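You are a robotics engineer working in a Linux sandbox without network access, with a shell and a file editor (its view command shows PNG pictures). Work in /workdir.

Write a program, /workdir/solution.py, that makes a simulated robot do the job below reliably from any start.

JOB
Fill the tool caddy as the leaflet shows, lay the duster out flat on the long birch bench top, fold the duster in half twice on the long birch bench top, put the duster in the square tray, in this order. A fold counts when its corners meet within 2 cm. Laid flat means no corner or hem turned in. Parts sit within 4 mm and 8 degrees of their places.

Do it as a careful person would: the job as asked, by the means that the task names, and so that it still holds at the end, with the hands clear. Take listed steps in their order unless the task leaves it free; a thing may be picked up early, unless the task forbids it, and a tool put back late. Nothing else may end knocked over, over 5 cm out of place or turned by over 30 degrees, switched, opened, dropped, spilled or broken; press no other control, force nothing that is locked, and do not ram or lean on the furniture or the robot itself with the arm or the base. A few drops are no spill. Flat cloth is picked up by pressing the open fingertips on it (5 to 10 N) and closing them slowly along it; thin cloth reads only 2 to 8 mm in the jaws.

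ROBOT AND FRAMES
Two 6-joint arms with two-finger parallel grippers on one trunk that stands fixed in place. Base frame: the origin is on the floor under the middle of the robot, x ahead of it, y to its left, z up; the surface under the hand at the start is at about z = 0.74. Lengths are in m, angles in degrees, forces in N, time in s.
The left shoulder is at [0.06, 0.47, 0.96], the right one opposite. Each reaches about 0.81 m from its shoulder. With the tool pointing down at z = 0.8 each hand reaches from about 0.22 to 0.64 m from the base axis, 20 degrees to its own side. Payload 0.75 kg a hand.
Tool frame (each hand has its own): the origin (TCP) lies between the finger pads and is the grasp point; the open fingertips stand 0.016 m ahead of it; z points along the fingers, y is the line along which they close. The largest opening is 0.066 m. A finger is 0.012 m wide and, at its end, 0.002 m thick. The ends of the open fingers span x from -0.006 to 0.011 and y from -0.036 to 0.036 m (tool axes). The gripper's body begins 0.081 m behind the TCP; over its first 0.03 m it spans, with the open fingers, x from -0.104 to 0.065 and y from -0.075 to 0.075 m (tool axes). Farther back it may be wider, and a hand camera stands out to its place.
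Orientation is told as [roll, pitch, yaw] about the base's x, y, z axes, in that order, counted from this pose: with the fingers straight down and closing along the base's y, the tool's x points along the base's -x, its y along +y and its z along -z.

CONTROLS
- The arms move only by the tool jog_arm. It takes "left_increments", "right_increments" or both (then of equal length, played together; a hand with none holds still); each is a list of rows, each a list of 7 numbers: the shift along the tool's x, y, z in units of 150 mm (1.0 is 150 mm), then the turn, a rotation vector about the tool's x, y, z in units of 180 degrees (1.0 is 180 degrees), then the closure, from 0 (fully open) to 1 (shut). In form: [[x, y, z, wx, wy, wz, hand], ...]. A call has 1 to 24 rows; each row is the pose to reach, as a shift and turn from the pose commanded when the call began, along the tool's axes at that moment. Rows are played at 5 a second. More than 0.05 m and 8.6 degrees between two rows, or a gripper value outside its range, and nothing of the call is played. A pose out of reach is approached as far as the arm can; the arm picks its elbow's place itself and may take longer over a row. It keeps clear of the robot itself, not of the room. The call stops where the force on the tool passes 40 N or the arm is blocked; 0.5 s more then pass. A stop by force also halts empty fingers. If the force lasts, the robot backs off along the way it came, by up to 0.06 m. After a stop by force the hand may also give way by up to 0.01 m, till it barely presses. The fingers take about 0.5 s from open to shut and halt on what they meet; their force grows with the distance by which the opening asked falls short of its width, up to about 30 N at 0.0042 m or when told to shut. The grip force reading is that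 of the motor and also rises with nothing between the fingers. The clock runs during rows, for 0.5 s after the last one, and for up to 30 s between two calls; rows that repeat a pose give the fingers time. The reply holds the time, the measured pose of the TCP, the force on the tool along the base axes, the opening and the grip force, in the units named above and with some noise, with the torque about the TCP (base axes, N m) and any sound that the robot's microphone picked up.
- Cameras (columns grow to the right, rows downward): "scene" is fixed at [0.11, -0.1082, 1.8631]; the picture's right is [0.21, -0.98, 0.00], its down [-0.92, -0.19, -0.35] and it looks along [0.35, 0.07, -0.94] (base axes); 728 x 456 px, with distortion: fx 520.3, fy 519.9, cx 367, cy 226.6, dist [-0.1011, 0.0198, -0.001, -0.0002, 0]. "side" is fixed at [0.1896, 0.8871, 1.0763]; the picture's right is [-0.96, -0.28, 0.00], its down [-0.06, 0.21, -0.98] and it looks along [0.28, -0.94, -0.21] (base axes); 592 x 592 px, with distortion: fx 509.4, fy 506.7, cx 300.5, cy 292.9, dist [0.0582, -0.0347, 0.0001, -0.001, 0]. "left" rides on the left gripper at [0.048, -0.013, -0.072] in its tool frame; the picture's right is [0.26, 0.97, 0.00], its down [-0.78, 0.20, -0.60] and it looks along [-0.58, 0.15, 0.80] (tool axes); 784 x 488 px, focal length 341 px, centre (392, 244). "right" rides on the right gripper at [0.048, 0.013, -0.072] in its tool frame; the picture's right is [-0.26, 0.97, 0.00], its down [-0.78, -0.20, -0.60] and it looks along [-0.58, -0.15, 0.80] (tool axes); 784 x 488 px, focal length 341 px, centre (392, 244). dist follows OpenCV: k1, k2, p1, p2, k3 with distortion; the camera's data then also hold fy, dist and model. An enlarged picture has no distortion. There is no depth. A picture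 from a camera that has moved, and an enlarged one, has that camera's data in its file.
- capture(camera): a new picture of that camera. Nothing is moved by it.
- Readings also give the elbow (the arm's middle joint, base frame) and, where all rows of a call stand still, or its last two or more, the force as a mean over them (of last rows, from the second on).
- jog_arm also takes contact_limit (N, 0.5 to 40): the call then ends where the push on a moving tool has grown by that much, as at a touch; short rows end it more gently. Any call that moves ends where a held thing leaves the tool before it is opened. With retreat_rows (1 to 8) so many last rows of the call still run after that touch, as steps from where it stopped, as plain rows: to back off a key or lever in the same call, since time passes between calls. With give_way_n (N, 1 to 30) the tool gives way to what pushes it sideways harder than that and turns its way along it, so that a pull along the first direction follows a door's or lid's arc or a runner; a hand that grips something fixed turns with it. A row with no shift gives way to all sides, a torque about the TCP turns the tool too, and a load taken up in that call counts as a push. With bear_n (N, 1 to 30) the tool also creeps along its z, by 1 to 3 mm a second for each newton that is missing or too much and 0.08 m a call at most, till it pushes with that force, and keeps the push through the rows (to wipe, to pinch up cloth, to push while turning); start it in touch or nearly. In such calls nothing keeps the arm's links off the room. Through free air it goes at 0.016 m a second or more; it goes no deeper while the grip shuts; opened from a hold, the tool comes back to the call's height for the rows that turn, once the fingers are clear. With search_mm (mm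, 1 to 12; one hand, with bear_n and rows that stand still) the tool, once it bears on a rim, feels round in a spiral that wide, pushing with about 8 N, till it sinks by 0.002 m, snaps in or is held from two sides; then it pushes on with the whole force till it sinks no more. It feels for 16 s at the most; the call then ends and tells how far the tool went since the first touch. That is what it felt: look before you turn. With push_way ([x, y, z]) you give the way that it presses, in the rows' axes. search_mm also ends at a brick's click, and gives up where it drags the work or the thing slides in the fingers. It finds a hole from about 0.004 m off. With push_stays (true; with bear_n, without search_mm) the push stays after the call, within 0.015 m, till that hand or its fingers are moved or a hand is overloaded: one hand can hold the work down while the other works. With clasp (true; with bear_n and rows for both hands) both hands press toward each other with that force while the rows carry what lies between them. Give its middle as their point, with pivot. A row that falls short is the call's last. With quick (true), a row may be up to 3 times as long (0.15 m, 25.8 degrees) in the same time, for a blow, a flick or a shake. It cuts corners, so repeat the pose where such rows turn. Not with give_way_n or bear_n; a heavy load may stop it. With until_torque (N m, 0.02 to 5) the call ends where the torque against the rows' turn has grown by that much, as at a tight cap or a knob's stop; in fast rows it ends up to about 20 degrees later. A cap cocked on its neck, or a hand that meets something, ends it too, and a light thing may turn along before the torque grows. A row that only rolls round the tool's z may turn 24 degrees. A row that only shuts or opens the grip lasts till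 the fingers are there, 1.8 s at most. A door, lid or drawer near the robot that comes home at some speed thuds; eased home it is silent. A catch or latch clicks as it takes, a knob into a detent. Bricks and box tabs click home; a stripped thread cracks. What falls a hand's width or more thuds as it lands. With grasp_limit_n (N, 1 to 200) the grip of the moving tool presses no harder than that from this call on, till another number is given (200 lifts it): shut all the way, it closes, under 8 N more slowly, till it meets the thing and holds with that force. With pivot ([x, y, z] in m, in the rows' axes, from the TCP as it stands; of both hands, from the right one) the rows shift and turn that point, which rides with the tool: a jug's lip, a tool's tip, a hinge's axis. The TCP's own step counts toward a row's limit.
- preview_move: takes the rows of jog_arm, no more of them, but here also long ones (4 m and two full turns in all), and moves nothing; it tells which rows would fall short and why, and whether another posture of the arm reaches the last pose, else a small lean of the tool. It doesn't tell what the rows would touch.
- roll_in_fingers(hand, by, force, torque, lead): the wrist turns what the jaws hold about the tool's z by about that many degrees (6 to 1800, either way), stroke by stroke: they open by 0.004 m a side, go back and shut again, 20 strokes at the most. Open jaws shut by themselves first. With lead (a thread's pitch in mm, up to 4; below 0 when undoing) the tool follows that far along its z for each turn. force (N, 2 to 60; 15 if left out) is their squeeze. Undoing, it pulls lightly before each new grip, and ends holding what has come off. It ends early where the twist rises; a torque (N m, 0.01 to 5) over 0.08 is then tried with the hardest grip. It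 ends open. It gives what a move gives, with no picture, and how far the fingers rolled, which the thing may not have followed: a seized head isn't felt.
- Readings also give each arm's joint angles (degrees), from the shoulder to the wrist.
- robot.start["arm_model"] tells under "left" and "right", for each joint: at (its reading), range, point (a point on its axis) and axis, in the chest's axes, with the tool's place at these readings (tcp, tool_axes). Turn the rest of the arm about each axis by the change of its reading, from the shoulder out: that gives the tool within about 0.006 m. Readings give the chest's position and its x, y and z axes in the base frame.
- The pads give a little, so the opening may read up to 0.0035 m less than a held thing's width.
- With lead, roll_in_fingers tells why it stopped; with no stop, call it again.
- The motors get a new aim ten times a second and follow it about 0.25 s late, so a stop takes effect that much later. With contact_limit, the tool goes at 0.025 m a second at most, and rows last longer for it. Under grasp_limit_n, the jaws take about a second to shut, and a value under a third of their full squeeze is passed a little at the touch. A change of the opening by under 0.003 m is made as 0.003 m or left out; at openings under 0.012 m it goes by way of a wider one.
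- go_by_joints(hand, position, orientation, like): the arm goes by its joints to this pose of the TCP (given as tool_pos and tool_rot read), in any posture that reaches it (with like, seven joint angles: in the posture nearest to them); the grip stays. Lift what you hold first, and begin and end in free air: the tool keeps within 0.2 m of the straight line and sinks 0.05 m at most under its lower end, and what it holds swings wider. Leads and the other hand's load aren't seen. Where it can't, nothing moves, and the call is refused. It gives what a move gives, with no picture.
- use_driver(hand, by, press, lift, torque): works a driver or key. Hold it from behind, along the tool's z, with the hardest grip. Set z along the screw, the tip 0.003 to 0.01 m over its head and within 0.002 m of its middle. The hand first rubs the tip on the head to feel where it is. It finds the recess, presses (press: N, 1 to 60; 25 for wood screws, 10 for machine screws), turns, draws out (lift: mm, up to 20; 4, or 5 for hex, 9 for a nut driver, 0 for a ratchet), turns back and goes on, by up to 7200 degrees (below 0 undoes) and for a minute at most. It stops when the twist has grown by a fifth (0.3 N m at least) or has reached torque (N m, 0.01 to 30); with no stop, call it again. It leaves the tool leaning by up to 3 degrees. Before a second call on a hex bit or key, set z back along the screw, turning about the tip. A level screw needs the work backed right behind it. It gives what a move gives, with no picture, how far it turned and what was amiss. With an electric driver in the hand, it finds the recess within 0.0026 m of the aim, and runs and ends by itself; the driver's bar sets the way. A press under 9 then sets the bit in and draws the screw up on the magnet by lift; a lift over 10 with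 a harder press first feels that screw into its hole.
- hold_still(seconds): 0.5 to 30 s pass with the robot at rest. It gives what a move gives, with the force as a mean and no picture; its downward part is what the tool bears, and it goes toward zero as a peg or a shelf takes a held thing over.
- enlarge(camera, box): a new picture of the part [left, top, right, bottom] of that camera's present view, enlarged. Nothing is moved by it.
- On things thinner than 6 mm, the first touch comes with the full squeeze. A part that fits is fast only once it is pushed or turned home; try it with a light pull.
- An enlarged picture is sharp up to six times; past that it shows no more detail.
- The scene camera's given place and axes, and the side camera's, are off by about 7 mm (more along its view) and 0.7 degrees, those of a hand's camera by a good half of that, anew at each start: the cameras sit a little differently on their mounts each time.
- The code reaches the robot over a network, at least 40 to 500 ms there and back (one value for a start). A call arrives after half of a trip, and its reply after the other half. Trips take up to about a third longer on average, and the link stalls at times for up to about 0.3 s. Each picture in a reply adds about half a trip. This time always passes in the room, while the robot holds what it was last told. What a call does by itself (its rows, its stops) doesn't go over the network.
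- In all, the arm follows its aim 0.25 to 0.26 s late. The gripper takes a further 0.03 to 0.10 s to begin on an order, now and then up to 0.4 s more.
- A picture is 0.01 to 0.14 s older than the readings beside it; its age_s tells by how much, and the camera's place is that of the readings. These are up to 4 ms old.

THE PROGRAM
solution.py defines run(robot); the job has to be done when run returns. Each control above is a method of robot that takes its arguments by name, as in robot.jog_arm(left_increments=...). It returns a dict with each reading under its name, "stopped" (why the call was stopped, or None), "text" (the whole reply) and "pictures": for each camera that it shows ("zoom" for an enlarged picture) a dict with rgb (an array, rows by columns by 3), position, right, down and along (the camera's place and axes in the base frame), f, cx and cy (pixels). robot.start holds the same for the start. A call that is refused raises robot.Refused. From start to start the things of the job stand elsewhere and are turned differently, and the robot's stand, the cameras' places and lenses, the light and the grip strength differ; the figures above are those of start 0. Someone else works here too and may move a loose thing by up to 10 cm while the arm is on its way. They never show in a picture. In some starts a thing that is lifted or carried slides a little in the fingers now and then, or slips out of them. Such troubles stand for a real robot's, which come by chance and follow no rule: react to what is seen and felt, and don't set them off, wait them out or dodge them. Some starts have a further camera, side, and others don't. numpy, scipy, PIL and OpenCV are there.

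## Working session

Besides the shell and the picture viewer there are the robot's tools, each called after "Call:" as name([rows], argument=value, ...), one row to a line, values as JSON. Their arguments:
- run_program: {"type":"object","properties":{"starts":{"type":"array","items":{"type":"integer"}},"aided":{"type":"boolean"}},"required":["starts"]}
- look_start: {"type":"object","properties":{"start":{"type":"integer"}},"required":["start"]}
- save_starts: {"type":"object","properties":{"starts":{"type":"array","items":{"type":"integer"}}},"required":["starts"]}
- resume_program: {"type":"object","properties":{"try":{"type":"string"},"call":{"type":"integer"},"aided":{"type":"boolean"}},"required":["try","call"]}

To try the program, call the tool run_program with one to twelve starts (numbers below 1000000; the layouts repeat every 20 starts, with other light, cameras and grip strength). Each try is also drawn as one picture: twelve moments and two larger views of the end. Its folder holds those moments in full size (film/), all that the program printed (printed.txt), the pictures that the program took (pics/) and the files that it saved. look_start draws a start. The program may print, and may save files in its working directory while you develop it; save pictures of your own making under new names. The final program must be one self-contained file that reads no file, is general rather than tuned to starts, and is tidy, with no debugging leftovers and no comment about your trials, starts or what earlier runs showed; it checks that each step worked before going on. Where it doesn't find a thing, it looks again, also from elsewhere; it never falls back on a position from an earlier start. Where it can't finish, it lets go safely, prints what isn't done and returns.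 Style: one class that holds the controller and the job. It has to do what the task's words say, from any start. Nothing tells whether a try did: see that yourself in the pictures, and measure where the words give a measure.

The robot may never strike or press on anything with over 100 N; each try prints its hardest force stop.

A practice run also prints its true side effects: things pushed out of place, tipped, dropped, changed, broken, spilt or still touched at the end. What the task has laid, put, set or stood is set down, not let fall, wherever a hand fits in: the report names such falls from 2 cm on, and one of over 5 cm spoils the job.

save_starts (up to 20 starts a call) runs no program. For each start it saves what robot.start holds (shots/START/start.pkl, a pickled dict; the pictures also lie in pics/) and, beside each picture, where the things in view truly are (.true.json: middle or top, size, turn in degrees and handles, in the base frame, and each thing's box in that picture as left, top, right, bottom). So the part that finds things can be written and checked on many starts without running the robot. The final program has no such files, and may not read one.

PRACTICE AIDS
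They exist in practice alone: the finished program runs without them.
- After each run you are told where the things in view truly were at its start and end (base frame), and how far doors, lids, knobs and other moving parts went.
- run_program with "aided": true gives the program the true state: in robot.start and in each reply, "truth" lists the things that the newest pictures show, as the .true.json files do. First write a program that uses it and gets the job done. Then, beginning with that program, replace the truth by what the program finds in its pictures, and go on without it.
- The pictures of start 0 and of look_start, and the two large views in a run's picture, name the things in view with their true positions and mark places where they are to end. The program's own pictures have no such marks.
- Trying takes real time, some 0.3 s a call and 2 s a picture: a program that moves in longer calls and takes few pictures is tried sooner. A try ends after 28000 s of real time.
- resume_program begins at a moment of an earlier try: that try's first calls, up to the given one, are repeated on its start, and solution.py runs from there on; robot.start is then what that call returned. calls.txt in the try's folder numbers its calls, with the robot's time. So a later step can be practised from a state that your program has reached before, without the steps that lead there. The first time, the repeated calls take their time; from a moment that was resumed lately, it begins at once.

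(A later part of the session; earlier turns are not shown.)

Call:
run_program(starts=[140,141,142,143,144,145,146,147,148,153,154,138], aided=true)

```text
start 140: the program ran to its end; ended at 1451 s after 730 calls; force stops 0; side effects: none; picture: runs/072_start140/film.png
truly, at the start (base frame, m): parts tube middle [0.394, 0.044, 0.783], turned 16.0 degrees; parts tube middle [0.456, 0.061, 0.783], turned 40.0 degrees; parts tube middle [0.456, 0.205, 0.783], turned 17.0 degrees; parts tube middle [0.387, 0.169, 0.783], turned -112.0 degrees; gear oil dropper middle [0.342, 0.16, 0.789], turned -168.0 degrees; round pin punch middle [0.43, 0.13, 0.791], turned -90.0 degrees; duster middle [0.494, -0.188, 0.756], its own corners [[0.578, -0.139, 0.741], [0.59, -0.223, 0.748], [0.405, -0.196, 0.741], [0.432, -0.128, 0.741]], 27% lying open; long birch bench top top [0.67, -0.16, 0.74], turned -90.0 degrees; square tray top [0.413, -0.469, 0.744], turned -93.0 degrees; caddy board middle [0.45, 0.13, 0.744], turned -90.0 degrees; tool caddy middle [0.535, 0.13, 0.766], turned -90.0 degrees
truly, at the end (base frame, m): parts tube middle [0.559, 0.185, 0.793], turned 16.0 degrees; parts tube middle [0.559, 0.129, 0.793], turned 10.0 degrees; parts tube middle [0.559, 0.073, 0.793], turned -28.0 degrees; parts tube middle [0.513, 0.185, 0.793], turned -142.0 degrees; gear oil dropper middle [0.512, 0.13, 0.799], turned -90.0 degrees; round pin punch middle [0.513, 0.073, 0.801], turned -75.0 degrees; duster middle [0.344, -0.161, 0.751], its own corners [[0.375, -0.23, 0.743], [0.316, -0.018, 0.744], [0.324, -0.016, 0.742], [0.41, -0.276, 0.744]], 31% lying open; long birch bench top top [0.67, -0.16, 0.74], turned -90.0 degrees; square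 tray top [0.413, -0.469, 0.744], turned -93.0 degrees; square tray middle [0.413, -0.469, 0.752], turned -93.0 degrees; caddy board middle [0.45, 0.13, 0.744], turned -90.0 degrees; tool caddy middle [0.535, 0.13, 0.766], turned -90.0 degrees

start 141: the program ran to its end; ended at 1523 s after 648 calls; force stops 0; side effects: none; picture: runs/072_start141/film.png
truly, at the start (base frame, m): parts tube middle [0.434, 0.011, 0.783], turned -151.0 degrees; parts tube middle [0.343, -0.004, 0.783], turned -90.0 degrees; parts tube middle [0.396, 0.151, 0.783], turned -112.0 degrees; parts tube middle [0.347, 0.077, 0.783], turned -90.0 degrees; gear oil dropper middle [0.441, 0.16, 0.789], turned -109.0 degrees; round pin punch middle [0.43, 0.08, 0.791], turned -90.0 degrees; duster middle [0.527, -0.223, 0.756], its own corners [[0.594, -0.164, 0.741], [0.623, -0.238, 0.744], [0.456, -0.223, 0.741], [0.489, -0.136, 0.741]], 26% lying open; long birch bench top top [0.67, -0.21, 0.74], turned -90.0 degrees; square tray top [0.397, -0.528, 0.744], turned -92.0 degrees; caddy board middle [0.45, 0.08, 0.744], turned -90.0 degrees; tool caddy middle [0.535, 0.08, 0.766], turned -90.0 degrees
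truly, at the end (base frame, m): parts tube middle [0.559, 0.135, 0.793], turned -136.0 degrees; parts tube middle [0.559, 0.079, 0.793], turned -75.0 degrees; parts tube middle [0.557, 0.024, 0.793], turned -157.0 degrees; parts tube middle [0.513, 0.135, 0.793], turned -59.0 degrees; gear oil dropper middle [0.513, 0.08, 0.799], turned -90.0 degrees; round pin punch middle [0.512, 0.024, 0.801], turned -30.0 degrees; duster middle [0.353, -0.241, 0.745], its own corners [[0.391, -0.299, 0.746], [0.286, -0.058, 0.743], [0.525, -0.188, 0.751], [0.37, -0.403, 0.771]], 66% lying open; long birch bench top top [0.67, -0.21, 0.74], turned -90.0 degrees; square tray top [0.397, -0.528, 0.744], turned -92.0 degrees; square tray middle [0.397, -0.528, 0.752], turned -92.0 degrees; caddy board middle [0.45, 0.08, 0.744], turned -90.0 degrees; tool caddy middle [0.535, 0.08, 0.766], turned -90.0 degrees

start 142: the program ran to its end; ended at 254 s after 141 calls; force stops 0; side effects: none; picture: runs/072_start142/film.png
truly, at the start (base frame, m): parts tube middle [0.402, 0.077, 0.783], turned -96.0 degrees; parts tube middle [0.425, -0.045, 0.754], turned 176.0 degrees; parts tube middle [0.346, 0.179, 0.783], turned -51.0 degrees; parts tube middle [0.319, 0.115, 0.783], turned -16.0 degrees; gear oil dropper middle [0.369, 0.024, 0.789], turned -145.0 degrees; round pin punch middle [0.38, 0.13, 0.791], turned -90.0 degrees; duster middle [0.437, -0.135, 0.757], its own corners [[0.537, -0.094, 0.741], [0.526, -0.177, 0.75], [0.338, -0.13, 0.742], [0.435, -0.046, 0.74]], 25% lying open; long birch bench top top [0.62, -0.16, 0.74], turned -90.0 degrees; square tray top [0.384, -0.454, 0.744], turned -87.0 degrees; caddy board middle [0.4, 0.13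, 0.744], turned -90.0 degrees; tool caddy middle [0.485, 0.13, 0.766], turned -90.0 degrees
truly, at the end (base frame, m): parts tube middle [0.402, 0.077, 0.783], turned -96.0 degrees; parts tube middle [0.509, 0.13, 0.793], turned -33.0 degrees; parts tube middle [0.509, 0.074, 0.793], turned -80.0 degrees; parts tube middle [0.319, 0.115, 0.783], turned -16.0 degrees; gear oil dropper middle [0.369, 0.024, 0.789], turned -145.0 degrees; round pin punch middle [0.38, 0.13, 0.791], turned -90.0 degrees; duster middle [0.438, -0.135, 0.756], its own corners [[0.54, -0.095, 0.741], [0.527, -0.177, 0.75], [0.337, -0.13, 0.742], [0.433, -0.046, 0.741]], 25% lying open; long birch bench top top [0.62, -0.16, 0.74], turned -90.0 degrees; square tray top [0.384, -0.454, 0.744], turned -87.0 degrees; caddy board middle [0.4, 0.13, 0.744], turned -90.0 degrees
EXC RuntimeError('the black tube did not go in')

start 143: the program ran to its end; ended at 1349 s after 642 calls; force stops 0; side effects: none; picture: runs/072_start143/film.png
truly, at the start (base frame, m): parts tube middle [0.401, 0.04, 0.783], turned -117.0 degrees; parts tube middle [0.375, -0.025, 0.783], turned -70.0 degrees; parts tube middle [0.382, 0.166, 0.783], turned -61.0 degrees; parts tube middle [0.374, 0.11, 0.783], turned 51.0 degrees; gear oil dropper middle [0.438, 0.118, 0.789], turned 41.0 degrees; round pin punch middle [0.43, 0.08, 0.791], turned -90.0 degrees; duster middle [0.439, -0.236, 0.758], its own corners [[0.489, -0.17, 0.741], [0.534, -0.237, 0.744], [0.353, -0.282, 0.741], [0.368, -0.16, 0.751]], 29% lying open; long birch bench top top [0.67, -0.21, 0.74], turned -90.0 degrees; square tray top [0.427, -0.499, 0.744], turned -82.0 degrees; caddy board middle [0.45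, 0.08, 0.744], turned -90.0 degrees; tool caddy middle [0.535, 0.08, 0.766], turned -90.0 degrees
truly, at the end (base frame, m): parts tube middle [0.557, 0.137, 0.793], turned -148.0 degrees; parts tube middle [0.559, 0.079, 0.793], turned -85.0 degrees; parts tube middle [0.559, 0.023, 0.793], turned -16.0 degrees; parts tube middle [0.513, 0.135, 0.793], turned 66.0 degrees; gear oil dropper middle [0.512, 0.08, 0.799], turned -180.0 degrees; round pin punch middle [0.512, 0.025, 0.801], turned -30.0 degrees; duster middle [0.396, -0.158, 0.755], its own corners [[0.298, -0.086, 0.748], [0.43, -0.108, 0.74], [0.309, -0.088, 0.741], [0.314, -0.098, 0.752]], 25% lying open; long birch bench top top [0.67, -0.21, 0.74], turned -90.0 degrees; square tray top [0.427, -0.499, 0.744], turned -82.0 degrees; caddy board middle [0.45, 0.08, 0.744], turned -90.0 degrees; tool caddy middle [0.535, 0.08, 0.766], turned -90.0 degrees; square tray middle [0.427, -0.499, 0.752], turned -82.0 degrees

start 144: the program ran to its end; ended at 1468 s after 783 calls; force stops 0; side effects: none; picture: runs/072_start144/film.png
truly, at the start (base frame, m): parts tube middle [0.405, 0.023, 0.783], turned -36.0 degrees; parts tube middle [0.351, 0.062, 0.783], turned 54.0 degrees; parts tube middle [0.3, 0.126, 0.783], turned -140.0 degrees; parts tube middle [0.406, 0.171, 0.783], turned -21.0 degrees; gear oil dropper middle [0.312, 0.194, 0.789], turned 117.0 degrees; round pin punch middle [0.38, 0.13, 0.791], turned -90.0 degrees; duster middle [0.465, -0.205, 0.756], its own corners [[0.542, -0.164, 0.741], [0.552, -0.248, 0.743], [0.377, -0.19, 0.741], [0.427, -0.111, 0.741]], 26% lying open; long birch bench top top [0.62, -0.16, 0.74], turned -90.0 degrees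; square tray top [0.38, -0.457, 0.744], turned -95.0 degrees; caddy board middle [0.4, 0.13, 0.744], turned -90.0 degrees; tool caddy middle [0.485, 0.13, 0.766], turned -90.0 degrees
truly, at the end (base frame, m): parts tube middle [0.509, 0.185, 0.793], turned -52.0 degrees; parts tube middle [0.508, 0.129, 0.793], turned 69.0 degrees; parts tube middle [0.509, 0.073, 0.793], turned -96.0 degrees; parts tube middle [0.463, 0.185, 0.793], turned -67.0 degrees; gear oil dropper middle [0.463, 0.129, 0.799], turned 179.0 degrees; round pin punch middle [0.462, 0.073, 0.801], turned -60.0 degrees; duster middle [0.416, -0.121, 0.745], its own corners [[0.481, -0.052, 0.751], [0.473, -0.077, 0.759], [0.482, -0.04, 0.746], [0.482, -0.045, 0.745]], 26% lying open; long birch bench top top [0.62, -0.16, 0.74], turned -90.0 degrees; square tray top [0.38, -0.457, 0.744], turned -95.0 degrees; caddy board middle [0.4, 0.13, 0.744], turned -90.0 degrees

start 145: the program ran to its end; ended at 1262 s after 635 calls; force stops 0; side effects: none; picture: runs/072_start145/film.png
truly, at the start (base frame, m): parts tube middle [0.328, 0.06, 0.783], turned -164.0 degrees; parts tube middle [0.305, 0.149, 0.783], turned 73.0 degrees; parts tube middle [0.403, 0.177, 0.783], turned 77.0 degrees; parts tube middle [0.323, 0.103, 0.783], turned -95.0 degrees; gear oil dropper middle [0.295, 0.21, 0.789], turned -90.0 degrees; round pin punch middle [0.38, 0.13, 0.791], turned -90.0 degrees; duster middle [0.4, -0.104, 0.757], its own corners [[0.481, -0.07, 0.741], [0.482, -0.158, 0.746], [0.344, -0.078, 0.741], [0.351, -0.03, 0.747]], 25% lying open; long birch bench top top [0.62, -0.16, 0.74], turned -90.0 degrees; square tray top [0.387, -0.446, 0.744],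 turned -87.0 degrees; caddy board middle [0.4, 0.13, 0.744], turned -90.0 degrees; tool caddy middle [0.485, 0.13, 0.766], turned -90.0 degrees
truly, at the end (base frame, m): parts tube middle [0.509, 0.185, 0.793], turned -149.0 degrees; parts tube middle [0.508, 0.129, 0.793], turned 72.0 degrees; parts tube middle [0.509, 0.073, 0.793], turned 92.0 degrees; parts tube middle [0.463, 0.185, 0.793], turned -64.0 degrees; gear oil dropper middle [0.462, 0.13, 0.799], turned 0.0 degrees; round pin punch middle [0.463, 0.073, 0.801], turned -60.0 degrees; duster middle [0.328, -0.21, 0.749], its own corners [[0.346, -0.275, 0.742], [0.453, -0.316, 0.749], [0.344, -0.265, 0.742], [0.3, -0.033, 0.741]], 31% lying open; long birch bench top top [0.62, -0.16, 0.74], turned -90.0 degrees; square tray top [0.387, -0.446, 0.744], turned -87.0 degrees; square tray middle [0.387, -0.446, 0.752], turned -87.0 degrees; caddy board middle [0.4, 0.13, 0.744], turned -90.0 degrees; tool caddy middle [0.485, 0.13, 0.766], turned -90.0 degrees

start 146: the program ran to its end; ended at 1369 s after 650 calls; force stops 0; side effects: none; picture: runs/072_start146/film.png
truly, at the start (base frame, m): parts tube middle [0.314, 0.009, 0.783], turned -95.0 degrees; parts tube middle [0.426, -0.036, 0.753], turned 178.0 degrees; parts tube middle [0.378, 0.215, 0.783], turned -90.0 degrees; parts tube middle [0.367, 0.049, 0.783], turned -32.0 degrees; gear oil dropper middle [0.316, 0.17, 0.789], turned -140.0 degrees; round pin punch middle [0.38, 0.13, 0.791], turned -90.0 degrees; duster middle [0.41, -0.145, 0.757], its own corners [[0.466, -0.09, 0.741], [0.503, -0.16, 0.747], [0.332, -0.159, 0.741], [0.33, -0.105, 0.747]], 24% lying open; long birch bench top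 top [0.62, -0.16, 0.74], turned -90.0 degrees; square tray top [0.387, -0.447, 0.744], turned -95.0 degrees; caddy board middle [0.4, 0.13, 0.744], turned -90.0 degrees; tool caddy middle [0.485, 0.13, 0.766], turned -90.0 degrees
truly, at the end (base frame, m): parts tube middle [0.509, 0.186, 0.793], turned -73.0 degrees; parts tube middle [0.509, 0.13, 0.793], turned 21.0 degrees; parts tube middle [0.509, 0.074, 0.793], turned -59.0 degrees; parts tube middle [0.463, 0.186, 0.793], turned -2.0 degrees; gear oil dropper middle [0.463, 0.13, 0.799], turned -90.0 degrees; round pin punch middle [0.463, 0.074, 0.801], turned -60.0 degrees; duster middle [0.448, -0.163, 0.742], its own corners [[0.302, -0.021, 0.745], [0.302, -0.306, 0.741], [0.593, -0.31, 0.742], [0.587, -0.03, 0.744]], 96% lying open; long birch bench top top [0.62, -0.16, 0.74], turned -90.0 degrees; square tray top [0.387, -0.447, 0.744], turned -95.0 degrees; caddy board middle [0.4, 0.131, 0.744], turned -90.0 degrees; square tray middle [0.387, -0.447, 0.752], turned -95.0 degrees; tool caddy middle [0.485, 0.131, 0.766], turned -90.0 degrees

start 147: the program ran to its end; ended at 1478 s after 684 calls; force stops 0; side effects: none; picture: runs/072_start147/film.png
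truly, at the start (base frame, m): parts tube middle [0.443, 0.181, 0.783], turned -153.0 degrees; parts tube middle [0.352, 0.246, 0.783], turned -158.0 degrees; parts tube middle [0.395, 0.219, 0.783], turned -91.0 degrees; parts tube middle [0.331, 0.319, 0.783], turned -7.0 degrees; gear oil dropper middle [0.426, 0.307, 0.789], turned 170.0 degrees; round pin punch middle [0.43, 0.23, 0.791], turned -90.0 degrees; duster middle [0.395, -0.046, 0.755], its own corners [[0.454, 0.007, 0.741], [0.491, -0.063, 0.749], [0.304, -0.065, 0.741], [0.346, 0.037, 0.741]], 27% lying open; long birch bench top top [0.67, -0.06, 0.74], turned -90.0 degrees; square tray top [0.403, -0.341, 0.744], turned -84.0 degrees; caddy board middle [0.45, 0.23, 0.744], turned -90.0 degrees; tool caddy middle [0.535, 0.23, 0.766], turned -90.0 degrees; square tray middle [0.403, -0.341, 0.752], turned -84.0 degrees
truly, at the end (base frame, m): parts tube middle [0.558, 0.285, 0.793], turned -138.0 degrees; parts tube middle [0.559, 0.231, 0.793], turned -159.0 degrees; parts tube middle [0.559, 0.174, 0.793], turned -107.0 degrees; parts tube middle [0.513, 0.286, 0.793], turned 8.0 degrees; gear oil dropper middle [0.512, 0.23, 0.799], turned -179.0 degrees; round pin punch middle [0.511, 0.174, 0.801], turned -78.0 degrees; duster middle [0.455, -0.041, 0.75], its own corners [[0.472, -0.035, 0.741], [0.327, 0.075, 0.745], [0.48, -0.122, 0.754], [0.615, -0.121, 0.741]], 44% lying open; long birch bench top top [0.67, -0.06, 0.74], turned -90.0 degrees; square tray top [0.403, -0.341, 0.744], turned -84.0 degrees; caddy board middle [0.45, 0.23, 0.744], turned -90.0 degrees; tool caddy middle [0.535, 0.23, 0.766], turned -90.0 degrees; square tray middle [0.403, -0.341, 0.752], turned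 -84.0 degrees

start 148: the program ran to its end; ended at 1514 s after 706 calls; force stops 0; side effects: none; picture: runs/072_start148/film.png
truly, at the start (base frame, m): parts tube middle [0.401, -0.006, 0.783], turned 45.0 degrees; parts tube middle [0.343, -0.087, 0.753], turned 0.0 degrees; parts tube middle [0.346, 0.003, 0.783], turned -117.0 degrees; parts tube middle [0.382, 0.097, 0.783], turned 54.0 degrees; gear oil dropper middle [0.375, 0.147, 0.789], turned 102.0 degrees; round pin punch middle [0.43, 0.08, 0.791], turned -90.0 degrees; duster middle [0.524, -0.227, 0.756], its own corners [[0.589, -0.19, 0.741], [0.619, -0.264, 0.745], [0.446, -0.213, 0.741], [0.498, -0.139, 0.741]], 25% lying open; long birch bench top top [0.67, -0.21, 0.74], turned -90.0 degrees; square tray top [0.413, -0.492, 0.744], turned -94.0 degrees; caddy board middle [0.45, 0.08, 0.744], turned -90.0 degrees; tool caddy middle [0.535, 0.08, 0.766], turned -90.0 degrees
truly, at the end (base frame, m): parts tube middle [0.558, 0.136, 0.793], turned 60.0 degrees; parts tube middle [0.557, 0.081, 0.793], turned -72.0 degrees; parts tube middle [0.558, 0.023, 0.793], turned -147.0 degrees; parts tube middle [0.513, 0.136, 0.793], turned 84.0 degrees; gear oil dropper middle [0.512, 0.079, 0.799], turned 180.0 degrees; round pin punch middle [0.511, 0.025, 0.801], turned -29.0 degrees; duster middle [0.345, -0.213, 0.743], its own corners [[0.431, -0.365, 0.746], [0.36, -0.344, 0.741], [0.364, -0.062, 0.747], [0.439, -0.085, 0.741]], 59% lying open; long birch bench top top [0.67, -0.21, 0.74], turned -90.0 degrees; square tray top [0.413, -0.492, 0.744], turned -94.0 degrees

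start 153: the program ran to its end; ended at 1451 s after 703 calls; force stops 0; side effects: none; picture: runs/072_start153/film.png
truly, at the start (base frame, m): parts tube middle [0.44, 0.104, 0.783], turned -70.0 degrees; parts tube middle [0.365, 0.061, 0.783], turned -9.0 degrees; parts tube middle [0.455, 0.221, 0.783], turned 105.0 degrees; parts tube middle [0.365, 0.106, 0.783], turned 90.0 degrees; gear oil dropper middle [0.34, 0.234, 0.789], turned 2.0 degrees; round pin punch middle [0.43, 0.18, 0.791], turned -90.0 degrees; duster middle [0.424, -0.133, 0.758], its own corners [[0.506, -0.075, 0.741], [0.517, -0.162, 0.748], [0.333, -0.16, 0.743], [0.399, -0.049, 0.741]], 27% lying open; long birch bench top top [0.67, -0.11, 0.74], turned -90.0 degrees; square tray top [0.425, -0.406, 0.744], turned -85.0 degrees; caddy board middle [0.45, 0.18, 0.744], turned -90.0 degrees; tool caddy middle [0.535, 0.18, 0.766], turned -90.0 degrees; square tray middle [0.425, -0.406, 0.752], turned -85.0 degrees
truly, at the end (base frame, m): parts tube middle [0.558, 0.237, 0.793], turned -70.0 degrees; parts tube middle [0.558, 0.181, 0.793], turned 36.0 degrees; parts tube middle [0.558, 0.124, 0.793], turned 150.0 degrees; parts tube middle [0.511, 0.237, 0.793], turned 105.0 degrees; gear oil dropper middle [0.511, 0.18, 0.799], turned 0.0 degrees; round pin punch middle [0.511, 0.125, 0.801], turned -61.0 degrees; duster middle [0.363, -0.149, 0.744], its own corners [[0.249, 0.014, 0.751], [0.482, -0.046, 0.76], [0.479, -0.292, 0.78], [0.37, -0.22, 0.758]], 69% lying open; long birch bench top top [0.67, -0.11, 0.74], turned -90.0 degrees; square tray top [0.425, -0.406, 0.744], turned -85.0 degrees

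start 154: the program ran to its end; ended at 1434 s after 600 calls; force stops 0; side effects: none; picture: runs/072_start154/film.png
truly, at the start (base frame, m): parts tube middle [0.368, 0.063, 0.783], turned 85.0 degrees; parts tube middle [0.289, 0.106, 0.783], turned 83.0 degrees; parts tube middle [0.347, 0.23, 0.783], turned 162.0 degrees; parts tube middle [0.283, 0.186, 0.783], turned -70.0 degrees; gear oil dropper middle [0.295, 0.26, 0.789], turned -90.0 degrees; round pin punch middle [0.38, 0.18, 0.791], turned -90.0 degrees; duster middle [0.436, -0.062, 0.757], its own corners [[0.527, -0.024, 0.743], [0.533, -0.096, 0.762], [0.347, -0.064, 0.742], [0.462, 0.015, 0.752]], 26% lying open; long birch bench top top [0.62, -0.11, 0.74], turned -90.0 degrees; square tray top [0.371, -0.391, 0.744], turned -90.0 degrees; caddy board middle [0.4, 0.18, 0.744], turned -90.0 degrees; tool caddy middle [0.485, 0.18, 0.766], turned -90.0 degrees; square tray middle [0.371, -0.391, 0.752], turned -90.0 degrees
truly, at the end (base frame, m): parts tube middle [0.509, 0.235, 0.793], turned 101.0 degrees; parts tube middle [0.508, 0.18, 0.793], turned 83.0 degrees; parts tube middle [0.508, 0.124, 0.793], turned 178.0 degrees; parts tube middle [0.463, 0.236, 0.793], turned -24.0 degrees; gear oil dropper middle [0.462, 0.18, 0.799], turned -91.0 degrees; round pin punch middle [0.462, 0.124, 0.801], turned -59.0 degrees; duster middle [0.383, -0.125, 0.745], its own corners [[0.315, -0.196, 0.741], [0.461, -0.276, 0.741], [0.55, -0.041, 0.749], [0.307, 0.019, 0.741]], 68% lying open; long birch bench top top [0.62, -0.11, 0.74], turned -90.0 degrees; square tray top [0.371, -0.394, 0.744], turned -91.0 degrees; square tray middle [0.371, -0.394, 0.752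], turned -91.0 degrees; caddy board middle [0.4, 0.18, 0.744], turned -90.0 degrees; tool caddy middle [0.485, 0.18, 0.766], turned -90.0 degrees; caddy leaflet middle [0.791, -0.03, 0.873], turned -91.0 degrees; teal t-shirt middle [0.593, -0.611, 0.772], its own corners (two of the hem, then the upper outer ends) [[0.514, -0.615, 0.741], [0.586, -0.607, 0.741], [0.642, -0.709, 0.741], [0.538, -0.534, 0.741]], the middle of its top edge [0.677, -0.633, 0.745], 21% lying open

start 138: the program ran to its end; ended at 1529 s after 717 calls; force stops 0; side effects: none; picture: runs/072_start138/film.png
truly, at the start (base frame, m): parts tube middle [0.334, -0.035, 0.783], turned -153.0 degrees; parts tube middle [0.433, 0.136, 0.783], turned 107.0 degrees; parts tube middle [0.506, -0.036, 0.783], turned -27.0 degrees; parts tube middle [0.338, 0.042, 0.783], turned -116.0 degrees; gear oil dropper middle [0.37, 0.123, 0.789], turned -20.0 degrees; round pin punch middle [0.43, 0.08, 0.791], turned -90.0 degrees; duster middle [0.431, -0.13, 0.755], its own corners [[0.532, -0.115, 0.741], [0.51, -0.195, 0.742], [0.354, -0.085, 0.741], [0.46, -0.036, 0.756]], 28% lying open; long birch bench top top [0.67, -0.21, 0.74], turned -90.0 degrees; square tray top [0.394, -0.496, 0.744], turned -92.0 degrees; caddy board middle [0.45, 0.08, 0.744], turned -90.0 degrees; tool caddy middle [0.535, 0.08, 0.766], turned -90.0 degrees
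truly, at the end (base frame, m): parts tube middle [0.557, 0.137, 0.793], turned -137.0 degrees; parts tube middle [0.557, 0.08, 0.793], turned 137.0 degrees; parts tube middle [0.558, 0.024, 0.793], turned -13.0 degrees; parts tube middle [0.512, 0.136, 0.793], turned -87.0 degrees; gear oil dropper middle [0.513, 0.08, 0.799], turned 0.0 degrees; round pin punch middle [0.512, 0.025, 0.801], turned -90.0 degrees; duster middle [0.389, -0.144, 0.745], its own corners [[0.453, -0.089, 0.746], [0.426, -0.079, 0.743], [0.443, -0.066, 0.741], [0.461, -0.069, 0.741]], 27% lying open; long birch bench top top [0.67, -0.21, 0.74], turned -90.0 degrees; square tray top [0.393, -0.499, 0.744], turned -90.0 degrees
```

```bash
cd /workdir && cat cl.py; python cl.py 072 | cut -c1-1300
```

```text
import sys,glob,re
for d in sorted(glob.glob(f'/workdir/runs/{sys.argv[1]}_*'),key=lambda d:int(d.split('start')[1])):
    o=d.split('start')[1]+':'
    for l in open(d+'/out.txt'):
        w=l.split('] ',1)[-1].split()
        if not w: continue
        if w[0]=='see': o+=f" |{w[3] if len(w)>3 else w[1]}|"
        elif w[0]=='pinch': o+=f" {w[1][0].upper()}{w[3]}:{w[4]}/{w[-1]}"
        elif w[0]=='STOP': o+=' LEFT' if 'left the tool' in l else ' FORCE' if 'force' in l else ' STOP'
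        elif w[0]=='GATE': o+=f' <{w[1]}:{w[2][0]}>'
        elif w[0]=='second': o+=' 2nd'+w[1]+w[2][0]
        elif w[0]=='SMOOTH': o+=' s'+w[1]+w[2]
        elif w[0].isupper() and w[0] not in('MARK','MEET','TUG1','TUG2','VARIANT'): o+=' '+w[0][:2]+'('+','.join(x[0] if x in('True','False') else x for x in w[1:])+')'
        elif 'Error' in l or 'Refused' in l: o+=' '+l[:200]
    print(o)
138: |0.28| DR(0.7,0.4) R0:22/1.9 |0.43| SP(1.7,0.9,0.0) L0:25/1.9 R1:42/2.6 |0.36| DR(1.1,0.9) R0:30/1.9 |0.4| SP(2.2,0.9,0.1) L0:25/1.6 R1:44/1.9 |0.74| SP(0.7,0.9,0.1) LEFT L0:9/1.3 R1:16/1.3 |0.94| SL(32) |0.94| s03 |0.94| s00 |0.94| s11 |0.94| s33 |0.95| s23 |0.94| s32 |0.94| FE(2.5) LEFT L0:16/0.0 R1:40/1.6 L0:12/1.6 |0.47| |0.47| SP(1.2,0.5,0.4) L0:33/1.9 R2:23/2.9 |0.44| DR(1.2,1.0) R3:16/0.0 LEFT R3:24/1.9 |0.55| SP(2.1,1.0,0.0) L3:28/10.6 R2:27/1.9 |0.79| SL(36) |0.79| s12 |0.84| s03 |0.86| s11 |0.86| s22 |0.87| s33 |0.87| SP(2.5,1.0,1.0) L3:19/1.0 R0:3/1.6 |0.96| SL(35) |0.96| s11 |0.96| s22 |0.97| FE(1.7) L3:15/1.0 R0:23/1.6 |0.52| |0.52| FE(0.9) L3:22/6.1 R0:20/3.8 |0.51| |0.51| SP(2.4,0.7,0.3) L2:5/1.6 R1:37/1.0 LEFT |0.88| SL(47) |0.88| s12 |0.95| s03 |0.96| s11 |0.96| |0.97| L2:31/1.6 R1:33/1.6 |0.51| |0.5| |0.5| PA(fold_away) |0.51| |0.51| R0:43/1.9 |0.27| |0.27| |0.27| FA(fold_across)
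140: |0.27| DR(1.1,0.9) R0:14/1.6 |0.31| DR(1.0,0.9) R0:21/2.6 |0.4| SP(1.4,0.9,0.0) L0:13/2.2 R1:24/1.9 |0.76| |0.76| SP(1.6,0.4,0.7) L3:12/1.6 R2:20/1.6 |0.65| |0.65| SP(2.4,0.5,0.7) L0:6/1.3 R1:24/1.6 |0.97| s00 |0.96| FE(2.2) LEFT L0:25/1.3 R1:20/0.6 |0.65| |0.65| FE(1.6) L0:71/1.9 R1:88/1.9 |0.66| |0.66| FE(1.4) L0:70/1.9 R1:87/1.9 |0.66| |0.66| SP(2.8,0.6,1.0) L3:25/1.6 R2:17/1.3 |0.97| s00 |0.98| FE(2.9) L3:23/1.6 R2:26/1.3 |0.64| |0.64| SP(2.5,1.0,0.9) LEFT L0:5/0.0 R1:23/1.3 L0:2/1.6 |0.88| s12 |0.88| s03 |0.98| s00 |0.98| L0:37/1.3 R1:26/1.6 |0.5| |0.51| |0.49| FA(fold_away) |0.49| SP(2.8,1.0,0.8) L0:127/1.9 R1:67/1.9 |0.5| SP(2.5,0.7,0.7) L0:6/0.0 R1:26/1.6 L0:3/0.0 |0.5| SP(2.3,0.7,0.7) L3:28/1.6 R1:27/1.3 |0.99| LEFT L0:39/1.6 R1:40/1.0 |0.51| |0.5| |0.5| PA(fold_away) R1:44/2.2 |0.26| |0.26| |0.27| FA(fold_across) |0.27| DR(1.0,0.8) R2:6/1.6 |0.32| SP(1.7,0.8,0.8) L1:20/2.2 R3:74/1.9
141: |0.26| DR(0.8,0.8) R2:23/2.2 |0.49| SP(1.6,0.8,0.0) L2:18/1.9 R1:16/2.5 |0.55| SP(1.4,0.8,0.8) L2:36/1.5 R3:12/0.3 R3:16/1.9 |0.7| SP(1.4,0.7,0.3) L2:14/0.0 R1:12/5.3 LEFT L2:25/1.5 |0.64| |0.64| SP(2.6,0.5,1.0) L3:16/1.5 R0:19/2.2 |0.97| SL(44) |0.96| s22 |0.96| |0.97| L3:32/1.5 R0:30/0.3 |0.97| L3:33/0.0 R0:39/1.2 |0.97| L3:37/1.5 R0:42/1.2 |0.5| |0.5| |0.5| PA(fold_away) |0.5| R1:49/1.9 |0.26| |0.27| |0.26| FA(fold_across) |0.26| DR(0.8,0.8) R0:4/1.9 |0.32| DR(1.2,1.0) R0:100/1.5 |0.33| SP(2.2,1.0,0.9) L0:76/2.2 R2:15/1.5 |0.32| DR(1.2,0.8) R3:22/0.0 R3:22/1.9 |0.54| SP(1.7,0.8,0.0) L3:17/1.5 R2:47/1.5 |0.59| SP(1.9,0.8,0.8) LEFT L3:3/1.5 R0:20/1.5 |0.69| DR(0.7,0.7) R1:22/0.3 R1:33/1.9 |0.48| SP(2.0,0.7,0.2) LEFT L1:23/0.0 R2:78/1.9 L1:25/1.9
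142: [141 216s 374r] fill_caddy:1101 < main:14 < go:41 RuntimeError('the black tube did not go in')

143: |0.29| DR(0.4,0.4) R2:20/2.4 |0.42| SP(1.5,0.4,0.2) LEFT L2:32/1.6 R1:28/1.9 |0.48| |0.48| DR(0.9,0.7) R3:23/0.0 R3:28/2.7 |0.52| SP(2.5,0.7,0.6) L3:19/3.8 R0:25/3.5 LEFT |0.32| DR(0.9,0.6) R3:20/1.4 |0.4| SP(1.6,0.6,0.0) L3:30/1.9 R0:39/1.9 |0.54| |0.54| DR(1.5,1.0) R0:18/1.9 |0.49| SP(1.7,0.0,1.0) L1:108/1.9 R2:16/1.9 |0.47| |0.47| DR(1.2,0.7) R0:25/7.0 |0.38| SP(1.7,0.7,0.0) L0:20/1.9 R3:82/2.7 |0.58| |0.58| SP(1.1,0.1,0.8) LEFT L1:20/1.9 R2:18/1.6 |0.54| |0.54| SP(1.9,0.2,0.7) LEFT L0:7/2.4 R3:18/0.0 LEFT R3:17/0.0 |0.53| SP(2.4,0.4,0.9) LEFT L0:27/1.9 R3:23/1.6 |0.97| SL(26) |0.97| |0.97| L0:39/1.6 R3:36/1.6 |0.5| |0.5| |0.5| PA(fold_away) |0.5| R2:47/2.4 |0.26| |0.27| |0.27| PA(fold_across) R3:166/2.2 |0.26| FA(put_away) |0.26| DR(0.9,0.8) R3:9/2.7
144: |0.26| DR(0.9,0.7) R3:22/0.0 R3:26/1.7 |0.39| DR(1.0,0.7) R1:15/1.7 |0.42| SP(1.7,0.7,0.2) L1:22/1.7 R0:79/1.7 |0.59| |0.59| SP(2.7,0.9,0.8) L2:5/1.3 R3:18/1.7 LEFT |0.99| L2:37/1.3 R3:37/1.3 |0.51| |0.51| |0.51| PA(fold_away) R0:37/2.3 |0.26| |0.26| |0.26| PA(fold_across) R0:169/1.7 |0.24| PA(put_away) DO() |0.24| |0.24| DR(1.1,0.9) R0:12/1.7 |0.35| DR(0.8,0.9) R0:13/10.2 |0.42| SP(1.9,0.9,0.0) L0:16/2.0 R1:65/2.0 |0.49| |0.49| DR(1.2,1.0) R3:10/1.7 |0.47| SP(2.1,1.0,0.0) L3:15/1.3 R2:92/2.6 |0.43| SP(1.5,1.0,0.8) LEFT L3:26/1.7 R0:14/1.7 |0.7| SP(2.1,1.0,0.1) LEFT L3:23/1.7 R2:49/2.0 |0.68| SP(1.3,1.0,0.0) L3:13/1.7 R1:107/0.0 R1:107/1.7 |0.51| DR(1.2,0.9) R2:22/2.0 |0.4| SP(1.7,0.9,0.0) L2:13/1.7 R1:5/1.7 |0.62| |0.62| SP(2.2,0.4,0.8) L3:26/1.7 R0:20/1.7 |0.98| s22 |0.98| |0.99| L3:29/1.3 R0:29/1.7 |0.5| |0.48| |0.48| PA(fold_away) |0.5| R1:33/2.0 |0.26| |0.26| |0.26| FA(fold_across)
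145: |0.25| DR(0.9,0.8) R3:35/2.2 |0.38| SP(1.8,0.8,0.0) L3:28/1.6 R1:79/2.0 |0.49| SP(1.9,0.8,1.0) L3:45/1.4 R0:20/1.6 |0.61| |0.61| SP(2.4,0.9,0.3) L2:7/0.0 R1:20/1.5 L2:26/1.6 |0.64| |0.64| SP(1.7,0.2,0.4) L3:16/1.6 R0:20/1.3 |0.89| s12 |0.88| s03 |0.97| s00 |0.97| L3:33/1.6 R0:37/1.6 |0.51| |0.51| |0.51| PA(fold_away) R1:47/1.9 |0.26| |0.26| |0.27| PA(fold_across) R1:168/1.9 |0.25| FA(put_away) |0.25| DR(0.9,0.8) R0:16/1.5 |0.38| SP(1.1,0.8,0.2) LEFT L1:14/1.8 R3:84/1.6 |0.32| DR(0.9,0.8) R1:19/2.4 |0.37| SP(2.6,0.8,0.9) LEFT L1:17/1.6 R2:15/1.6 |0.51| SP(1.5,0.6,0.9) LEFT L1:38/1.8 R2:28/1.8 |0.39| SP(1.5,1.0,0.9) L1:41/0.0 R2:37/1.6 L1:33/0.0 |0.4| SP(1.5,0.9,0.9) L1:45/0.0 R2:17/1.1 L1:41/8.3 |0.34| DR(1.1,0.8) LEFT R3:15/1.4 |0.4| SP(1.2,0.8,0.0) L3:31/1.6 R0:47/2.6
146: |0.24| DR(0.6,0.5) R0:7/3.5 |0.42| SP(1.7,0.5,0.0) L0:30/2.0 R2:87/1.8 |0.46| SP(1.0,0.5,0.8) LEFT LEFT L0:25/0.0 R1:18/0.0 L0:26/0.0 R1:17/1.8 |0.46| SP(1.3,0.5,0.7) LEFT L0:18/10.7 R1:15/1.8 LEFT |0.28| DR(1.0,0.8) R3:83/10.9 |0.29| DR(1.1,0.8) R3:75/3.6 |0.34| SP(1.5,0.8,0.6) L3:112/1.9 R0:5/1.5 |0.6| SP(1.8,0.8,1.0) LEFT L3:82/5.9 R0:18/1.8 |0.55| DR(1.0,1.0) R0:25/2.4 |0.37| SP(1.5,1.0,0.0) L0:20/1.5 R1:31/1.8 |0.6| |0.6| FE(1.6) LEFT L0:53/0.0 R1:33/8.0 L0:43/1.6 |0.59| |0.59| SP(2.9,0.7,1.0) L3:13/1.6 R2:22/1.6 |0.97| s00 |0.96| s22 |0.96| s23 |0.96| LEFT L3:28/1.6 R2:38/1.6 |0.48| |0.49| |0.49| PA(fold_away) |0.49| R1:47/9.5 |0.34| |0.34| |0.35| FA(fold_across) |0.35| SP(1.9,1.0,0.8) L2:126/1.5 R1:26/1.8 |0.6| SP(1.5,0.5,0.9) L3:90/1.4 R2:20/1.6 |0.6| |0.6| SP(2.2,0.8,0.6) L0:11/1.6 R1:25/1.5
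147: |0.27| DR(1.1,0.9) R2:16/2.1 |0.54| SP(2.0,0.9,0.5) L2:14/1.2 R1:25/1.8 |0.68| |0.68| SP(2.5,0.7,0.8) LEFT L3:8/0.0 R0:20/0.0 LEFT L3:11/1.5 R0:20/0.0 |0.66| SP(2.6,0.7,0.8) L3:3/1.5 R0:19/1.5 |0.97| s03 |0.97| s00 |0.97| s11 |0.97| L3:39/1.5 R0:35/1.5 |0.51| |0.51| |0.5| FA(fold_away) |0.5| SP(2.9,1.0,0.9) L3:116/1.5 R0:114/1.8 |0.51| |0.51| SP(2.6,0.7,0.7) L3:12/1.5 R1:17/1.8 |1.0| LEFT L2:25/0.0 R1:48/1.5 |0.94| LEFT L2:41/1.5 R1:40/1.2 |0.5| |0.5| |0.51| PA(fold_away) |0.5| R1:48/3.3 |0.26| |0.27| |0.26| PA(fold_across) R1:166/1.8 |0.26| FA(put_away) |0.26| DR(0.7,0.7) R1:9/2.1 |0.27| DR(1.1,0.8) R3:18/1.8 |0.5| SP(1.7,0.8,0.0) L3:9/2.4 R2:33/1.5 |0.57| DR(0.8,0.8) R3:4/2.1 |0.45| SP(1.8,0.8,0.0) L3:5/2.1 R2:39/2.4 |0.32| DR(1.2,1.0) R0:25/1.8 |0.28| DR(1.0,0.9) R1:22/0.0 R1:7/2.1
148: |0.25| DR(0.8,0.7) R2:19/1.8 |0.45| SP(2.0,0.7,0.3) LEFT L2:10/0.9 R1:32/1.8 |0.8| SL(24) |0.84| s12 |0.84| s03 |0.84| s00 |0.84| s33 |0.84| s21 |0.85| s30 |0.86| FE(1.9) L2:26/0.0 R1:30/1.5 LEFT L2:8/2.1 |0.49| |0.49| SP(2.2,0.3,0.8) L3:8/1.8 R0:16/1.5 |0.63| |0.63| SP(2.5,0.7,0.5) L2:21/1.5 R1:11/1.8 |0.9| s12 |0.88| s03 |0.98| s33 |0.98| |1.0| L2:36/3.0 R1:45/1.2 |0.5| |0.49| |0.5| FA(fold_away) |0.5| SP(1.8,0.0,0.8) LEFT L2:103/0.0 R1:115/1.2 L2:95/2.1 |0.5| SP(2.2,0.4,0.5) L2:21/1.5 R1:18/1.5 |0.61| |0.61| SP(2.5,0.4,1.0) LEFT L3:15/1.8 R0:17/0.0 LEFT R0:16/1.8 |0.63| |0.63| FE(1.0) L3:77/8.4 R0:85/1.8 |0.62| |0.62| FE(1.4) L3:73/0.0 R0:87/1.8 LEFT L3:59/2.1 |0.63| |0.63| SP(2.0,0.8,0.1) L2:22/1.5 R1:12/1.5 |0.55| |0.55| FE(0.7) L2:85/1.5 R1:99/1.8 |0.55| |0.55| SP(1.7,0.3,0.8) L3:8/1.8 R0:16/1.5 |0.63| |0.63| FE(1.4) L3:53/1.2 R0:82/1.8 |0.6| |0.6| SP(2.3,0.8,0.4) L2:19/1.8 R1:13/1.8 |0.59|
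153: |0.27| DR(0.7,0.6) R2:21/10.6 |0.44| DR(1.1,0.9) R0:18/2.8 |0.43| SP(1.7,0.9,0.0) L0:14/1.4 R3:39/2.0 |0.54| SP(2.3,0.9,1.0) L0:24/1.7 R3:17/0.0 LEFT R3:18/1.7 |0.73| DR(0.8,0.9) R2:24/2.2 |0.41| SP(1.8,0.9,0.0) L2:30/1.7 R1:23/5.3 |0.7| |0.7| SP(2.1,0.4,0.5) LEFT L1:8/1.4 R0:21/1.7 |0.97| s00 |0.97| L1:33/1.7 R0:37/3.9 |0.5| |0.49| |0.5| PA(fold_away) R3:41/2.2 |0.25| |0.26| |0.26| FA(fold_across) |0.26| DR(1.0,0.8) R3:4/2.8 |0.45| SP(1.7,0.8,0.0) L0:23/2.2 R1:20/7.0 |0.69| |0.69| SP(2.8,1.0,0.8) L3:9/1.7 R2:16/1.7 |0.98| s00 |0.98| L3:35/1.7 R2:42/1.7 |0.48| |0.49| |0.49| FA(fold_away) |0.49| DR(1.3,1.0) R2:98/3.6 |0.4| SP(1.8,1.0,0.5) LEFT L2:34/3.1 R3:19/1.4 |0.68| DR(1.0,1.0) R0:24/2.2 |0.5| SP(2.0,1.0,0.0) LEFT L0:22/2.0 R3:47/2.2 |0.69|
154: |0.26| DR(0.9,0.7) R1:25/2.0 |0.5| SP(2.1,0.7,0.3) LEFT L1:25/1.6 R0:105/0.0 R0:97/1.6 |0.64| DR(0.6,0.7) R1:27/2.0 |0.47| SP(1.5,0.7,0.0) L1:19/2.2 R0:54/1.8 |0.63| |0.63| SP(3.0,1.0,0.9) L2:6/1.4 R3:9/1.6 LEFT |0.42| DR(1.0,0.8) R0:25/2.0 |0.45| SP(1.8,0.8,0.0) LEFT L0:23/1.6 R1:77/0.0 LEFT R1:78/2.2 |0.43| DR(0.9,0.7) LEFT R3:15/1.4 |0.48| SP(2.4,0.7,0.0) L3:21/1.6 R0:91/1.8 |0.54| SP(1.1,0.7,0.0) L3:17/1.6 R2:40/0.0 LEFT R2:46/0.0 |0.57| DR(1.7,0.8) R0:25/2.0 |0.36| SP(1.8,0.8,0.0) L0:23/1.8 R3:14/1.0 |0.61| |0.61| SP(2.4,0.3,0.8) LEFT L1:16/1.6 R2:17/0.0 R2:23/1.6 |0.77| s12 |0.77| s03 |0.86| s22 |0.84| s21 |0.84| s23 |0.84| s32 |0.86| FE(1.1) L1:5/1.2 R2:19/1.6 |0.64| |0.64| DR(1.1,1.0) R3:20/0.0 LEFT R3:23/2.0 |0.38| SP(2.3,1.0,0.2) L3:22/1.6 R1:35/1.6 |0.67| SP(1.3,1.0,0.0) L3:11/2.2 R1:46/0.0 R1:38/0.0
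```

```bash
cd /workdir && grep "hover\|other\|survey\|plan" runs/072_start142/out.txt | cut -c1-150 | sed -n 8,24p; grep -h "other" runs/072_*/out.txt | head
```

```text
[97 173s 238r] plan blue tube True ('left', np.float64(0.1))
[101 182s 247r] hover blue tube 0.54 [-1.8 -0.6 -0.4  0.   0.  -0. ]
[125 216s 305r] survey red:IN blu:IN bla:270 yel:0 dro:1 pun:1 [0.485, 0.13, 0.766] -90.0
[125 216s 305r] plan black tube False None
[127 216s 314r] survey red:IN blu:IN bla:271 yel:0 dro:1 pun:1 [0.485, 0.13, 0.766] -90.0
[127 216s 315r] plan black tube False None
[129 216s 324r] survey red:IN blu:IN bla:271 yel:0 dro:1 pun:1 [0.485, 0.13, 0.766] -90.0
[129 216s 324r] plan black tube False None
[131 216s 333r] survey red:IN blu:IN bla:272 yel:0 dro:1 pun:1 [0.485, 0.13, 0.766] -90.0
[131 216s 333r] plan black tube False None
[133 216s 343r] survey red:IN blu:IN bla:272 yel:0 dro:1 pun:1 [0.485, 0.13, 0.766] -90.0
[133 216s 343r] plan black tube False None
[135 216s 352r] survey red:IN blu:IN bla:272 yel:0 dro:1 pun:1 [0.485, 0.13, 0.766] -90.0
[135 216s 352r] plan black tube False None
[137 216s 359r] survey red:IN blu:IN bla:272 yel:0 dro:1 pun:1 [0.485, 0.13, 0.766] -90.0
[137 216s 360r] plan black tube False None
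[139 216s 367r] survey red:IN blu:IN bla:272 yel:0 dro:1 pun:1 [0.485, 0.13, 0.766] -90.0
[223 360s 501r] other 0.38 [ 1.  -0.3  0.   0.   0.   0. ]
```

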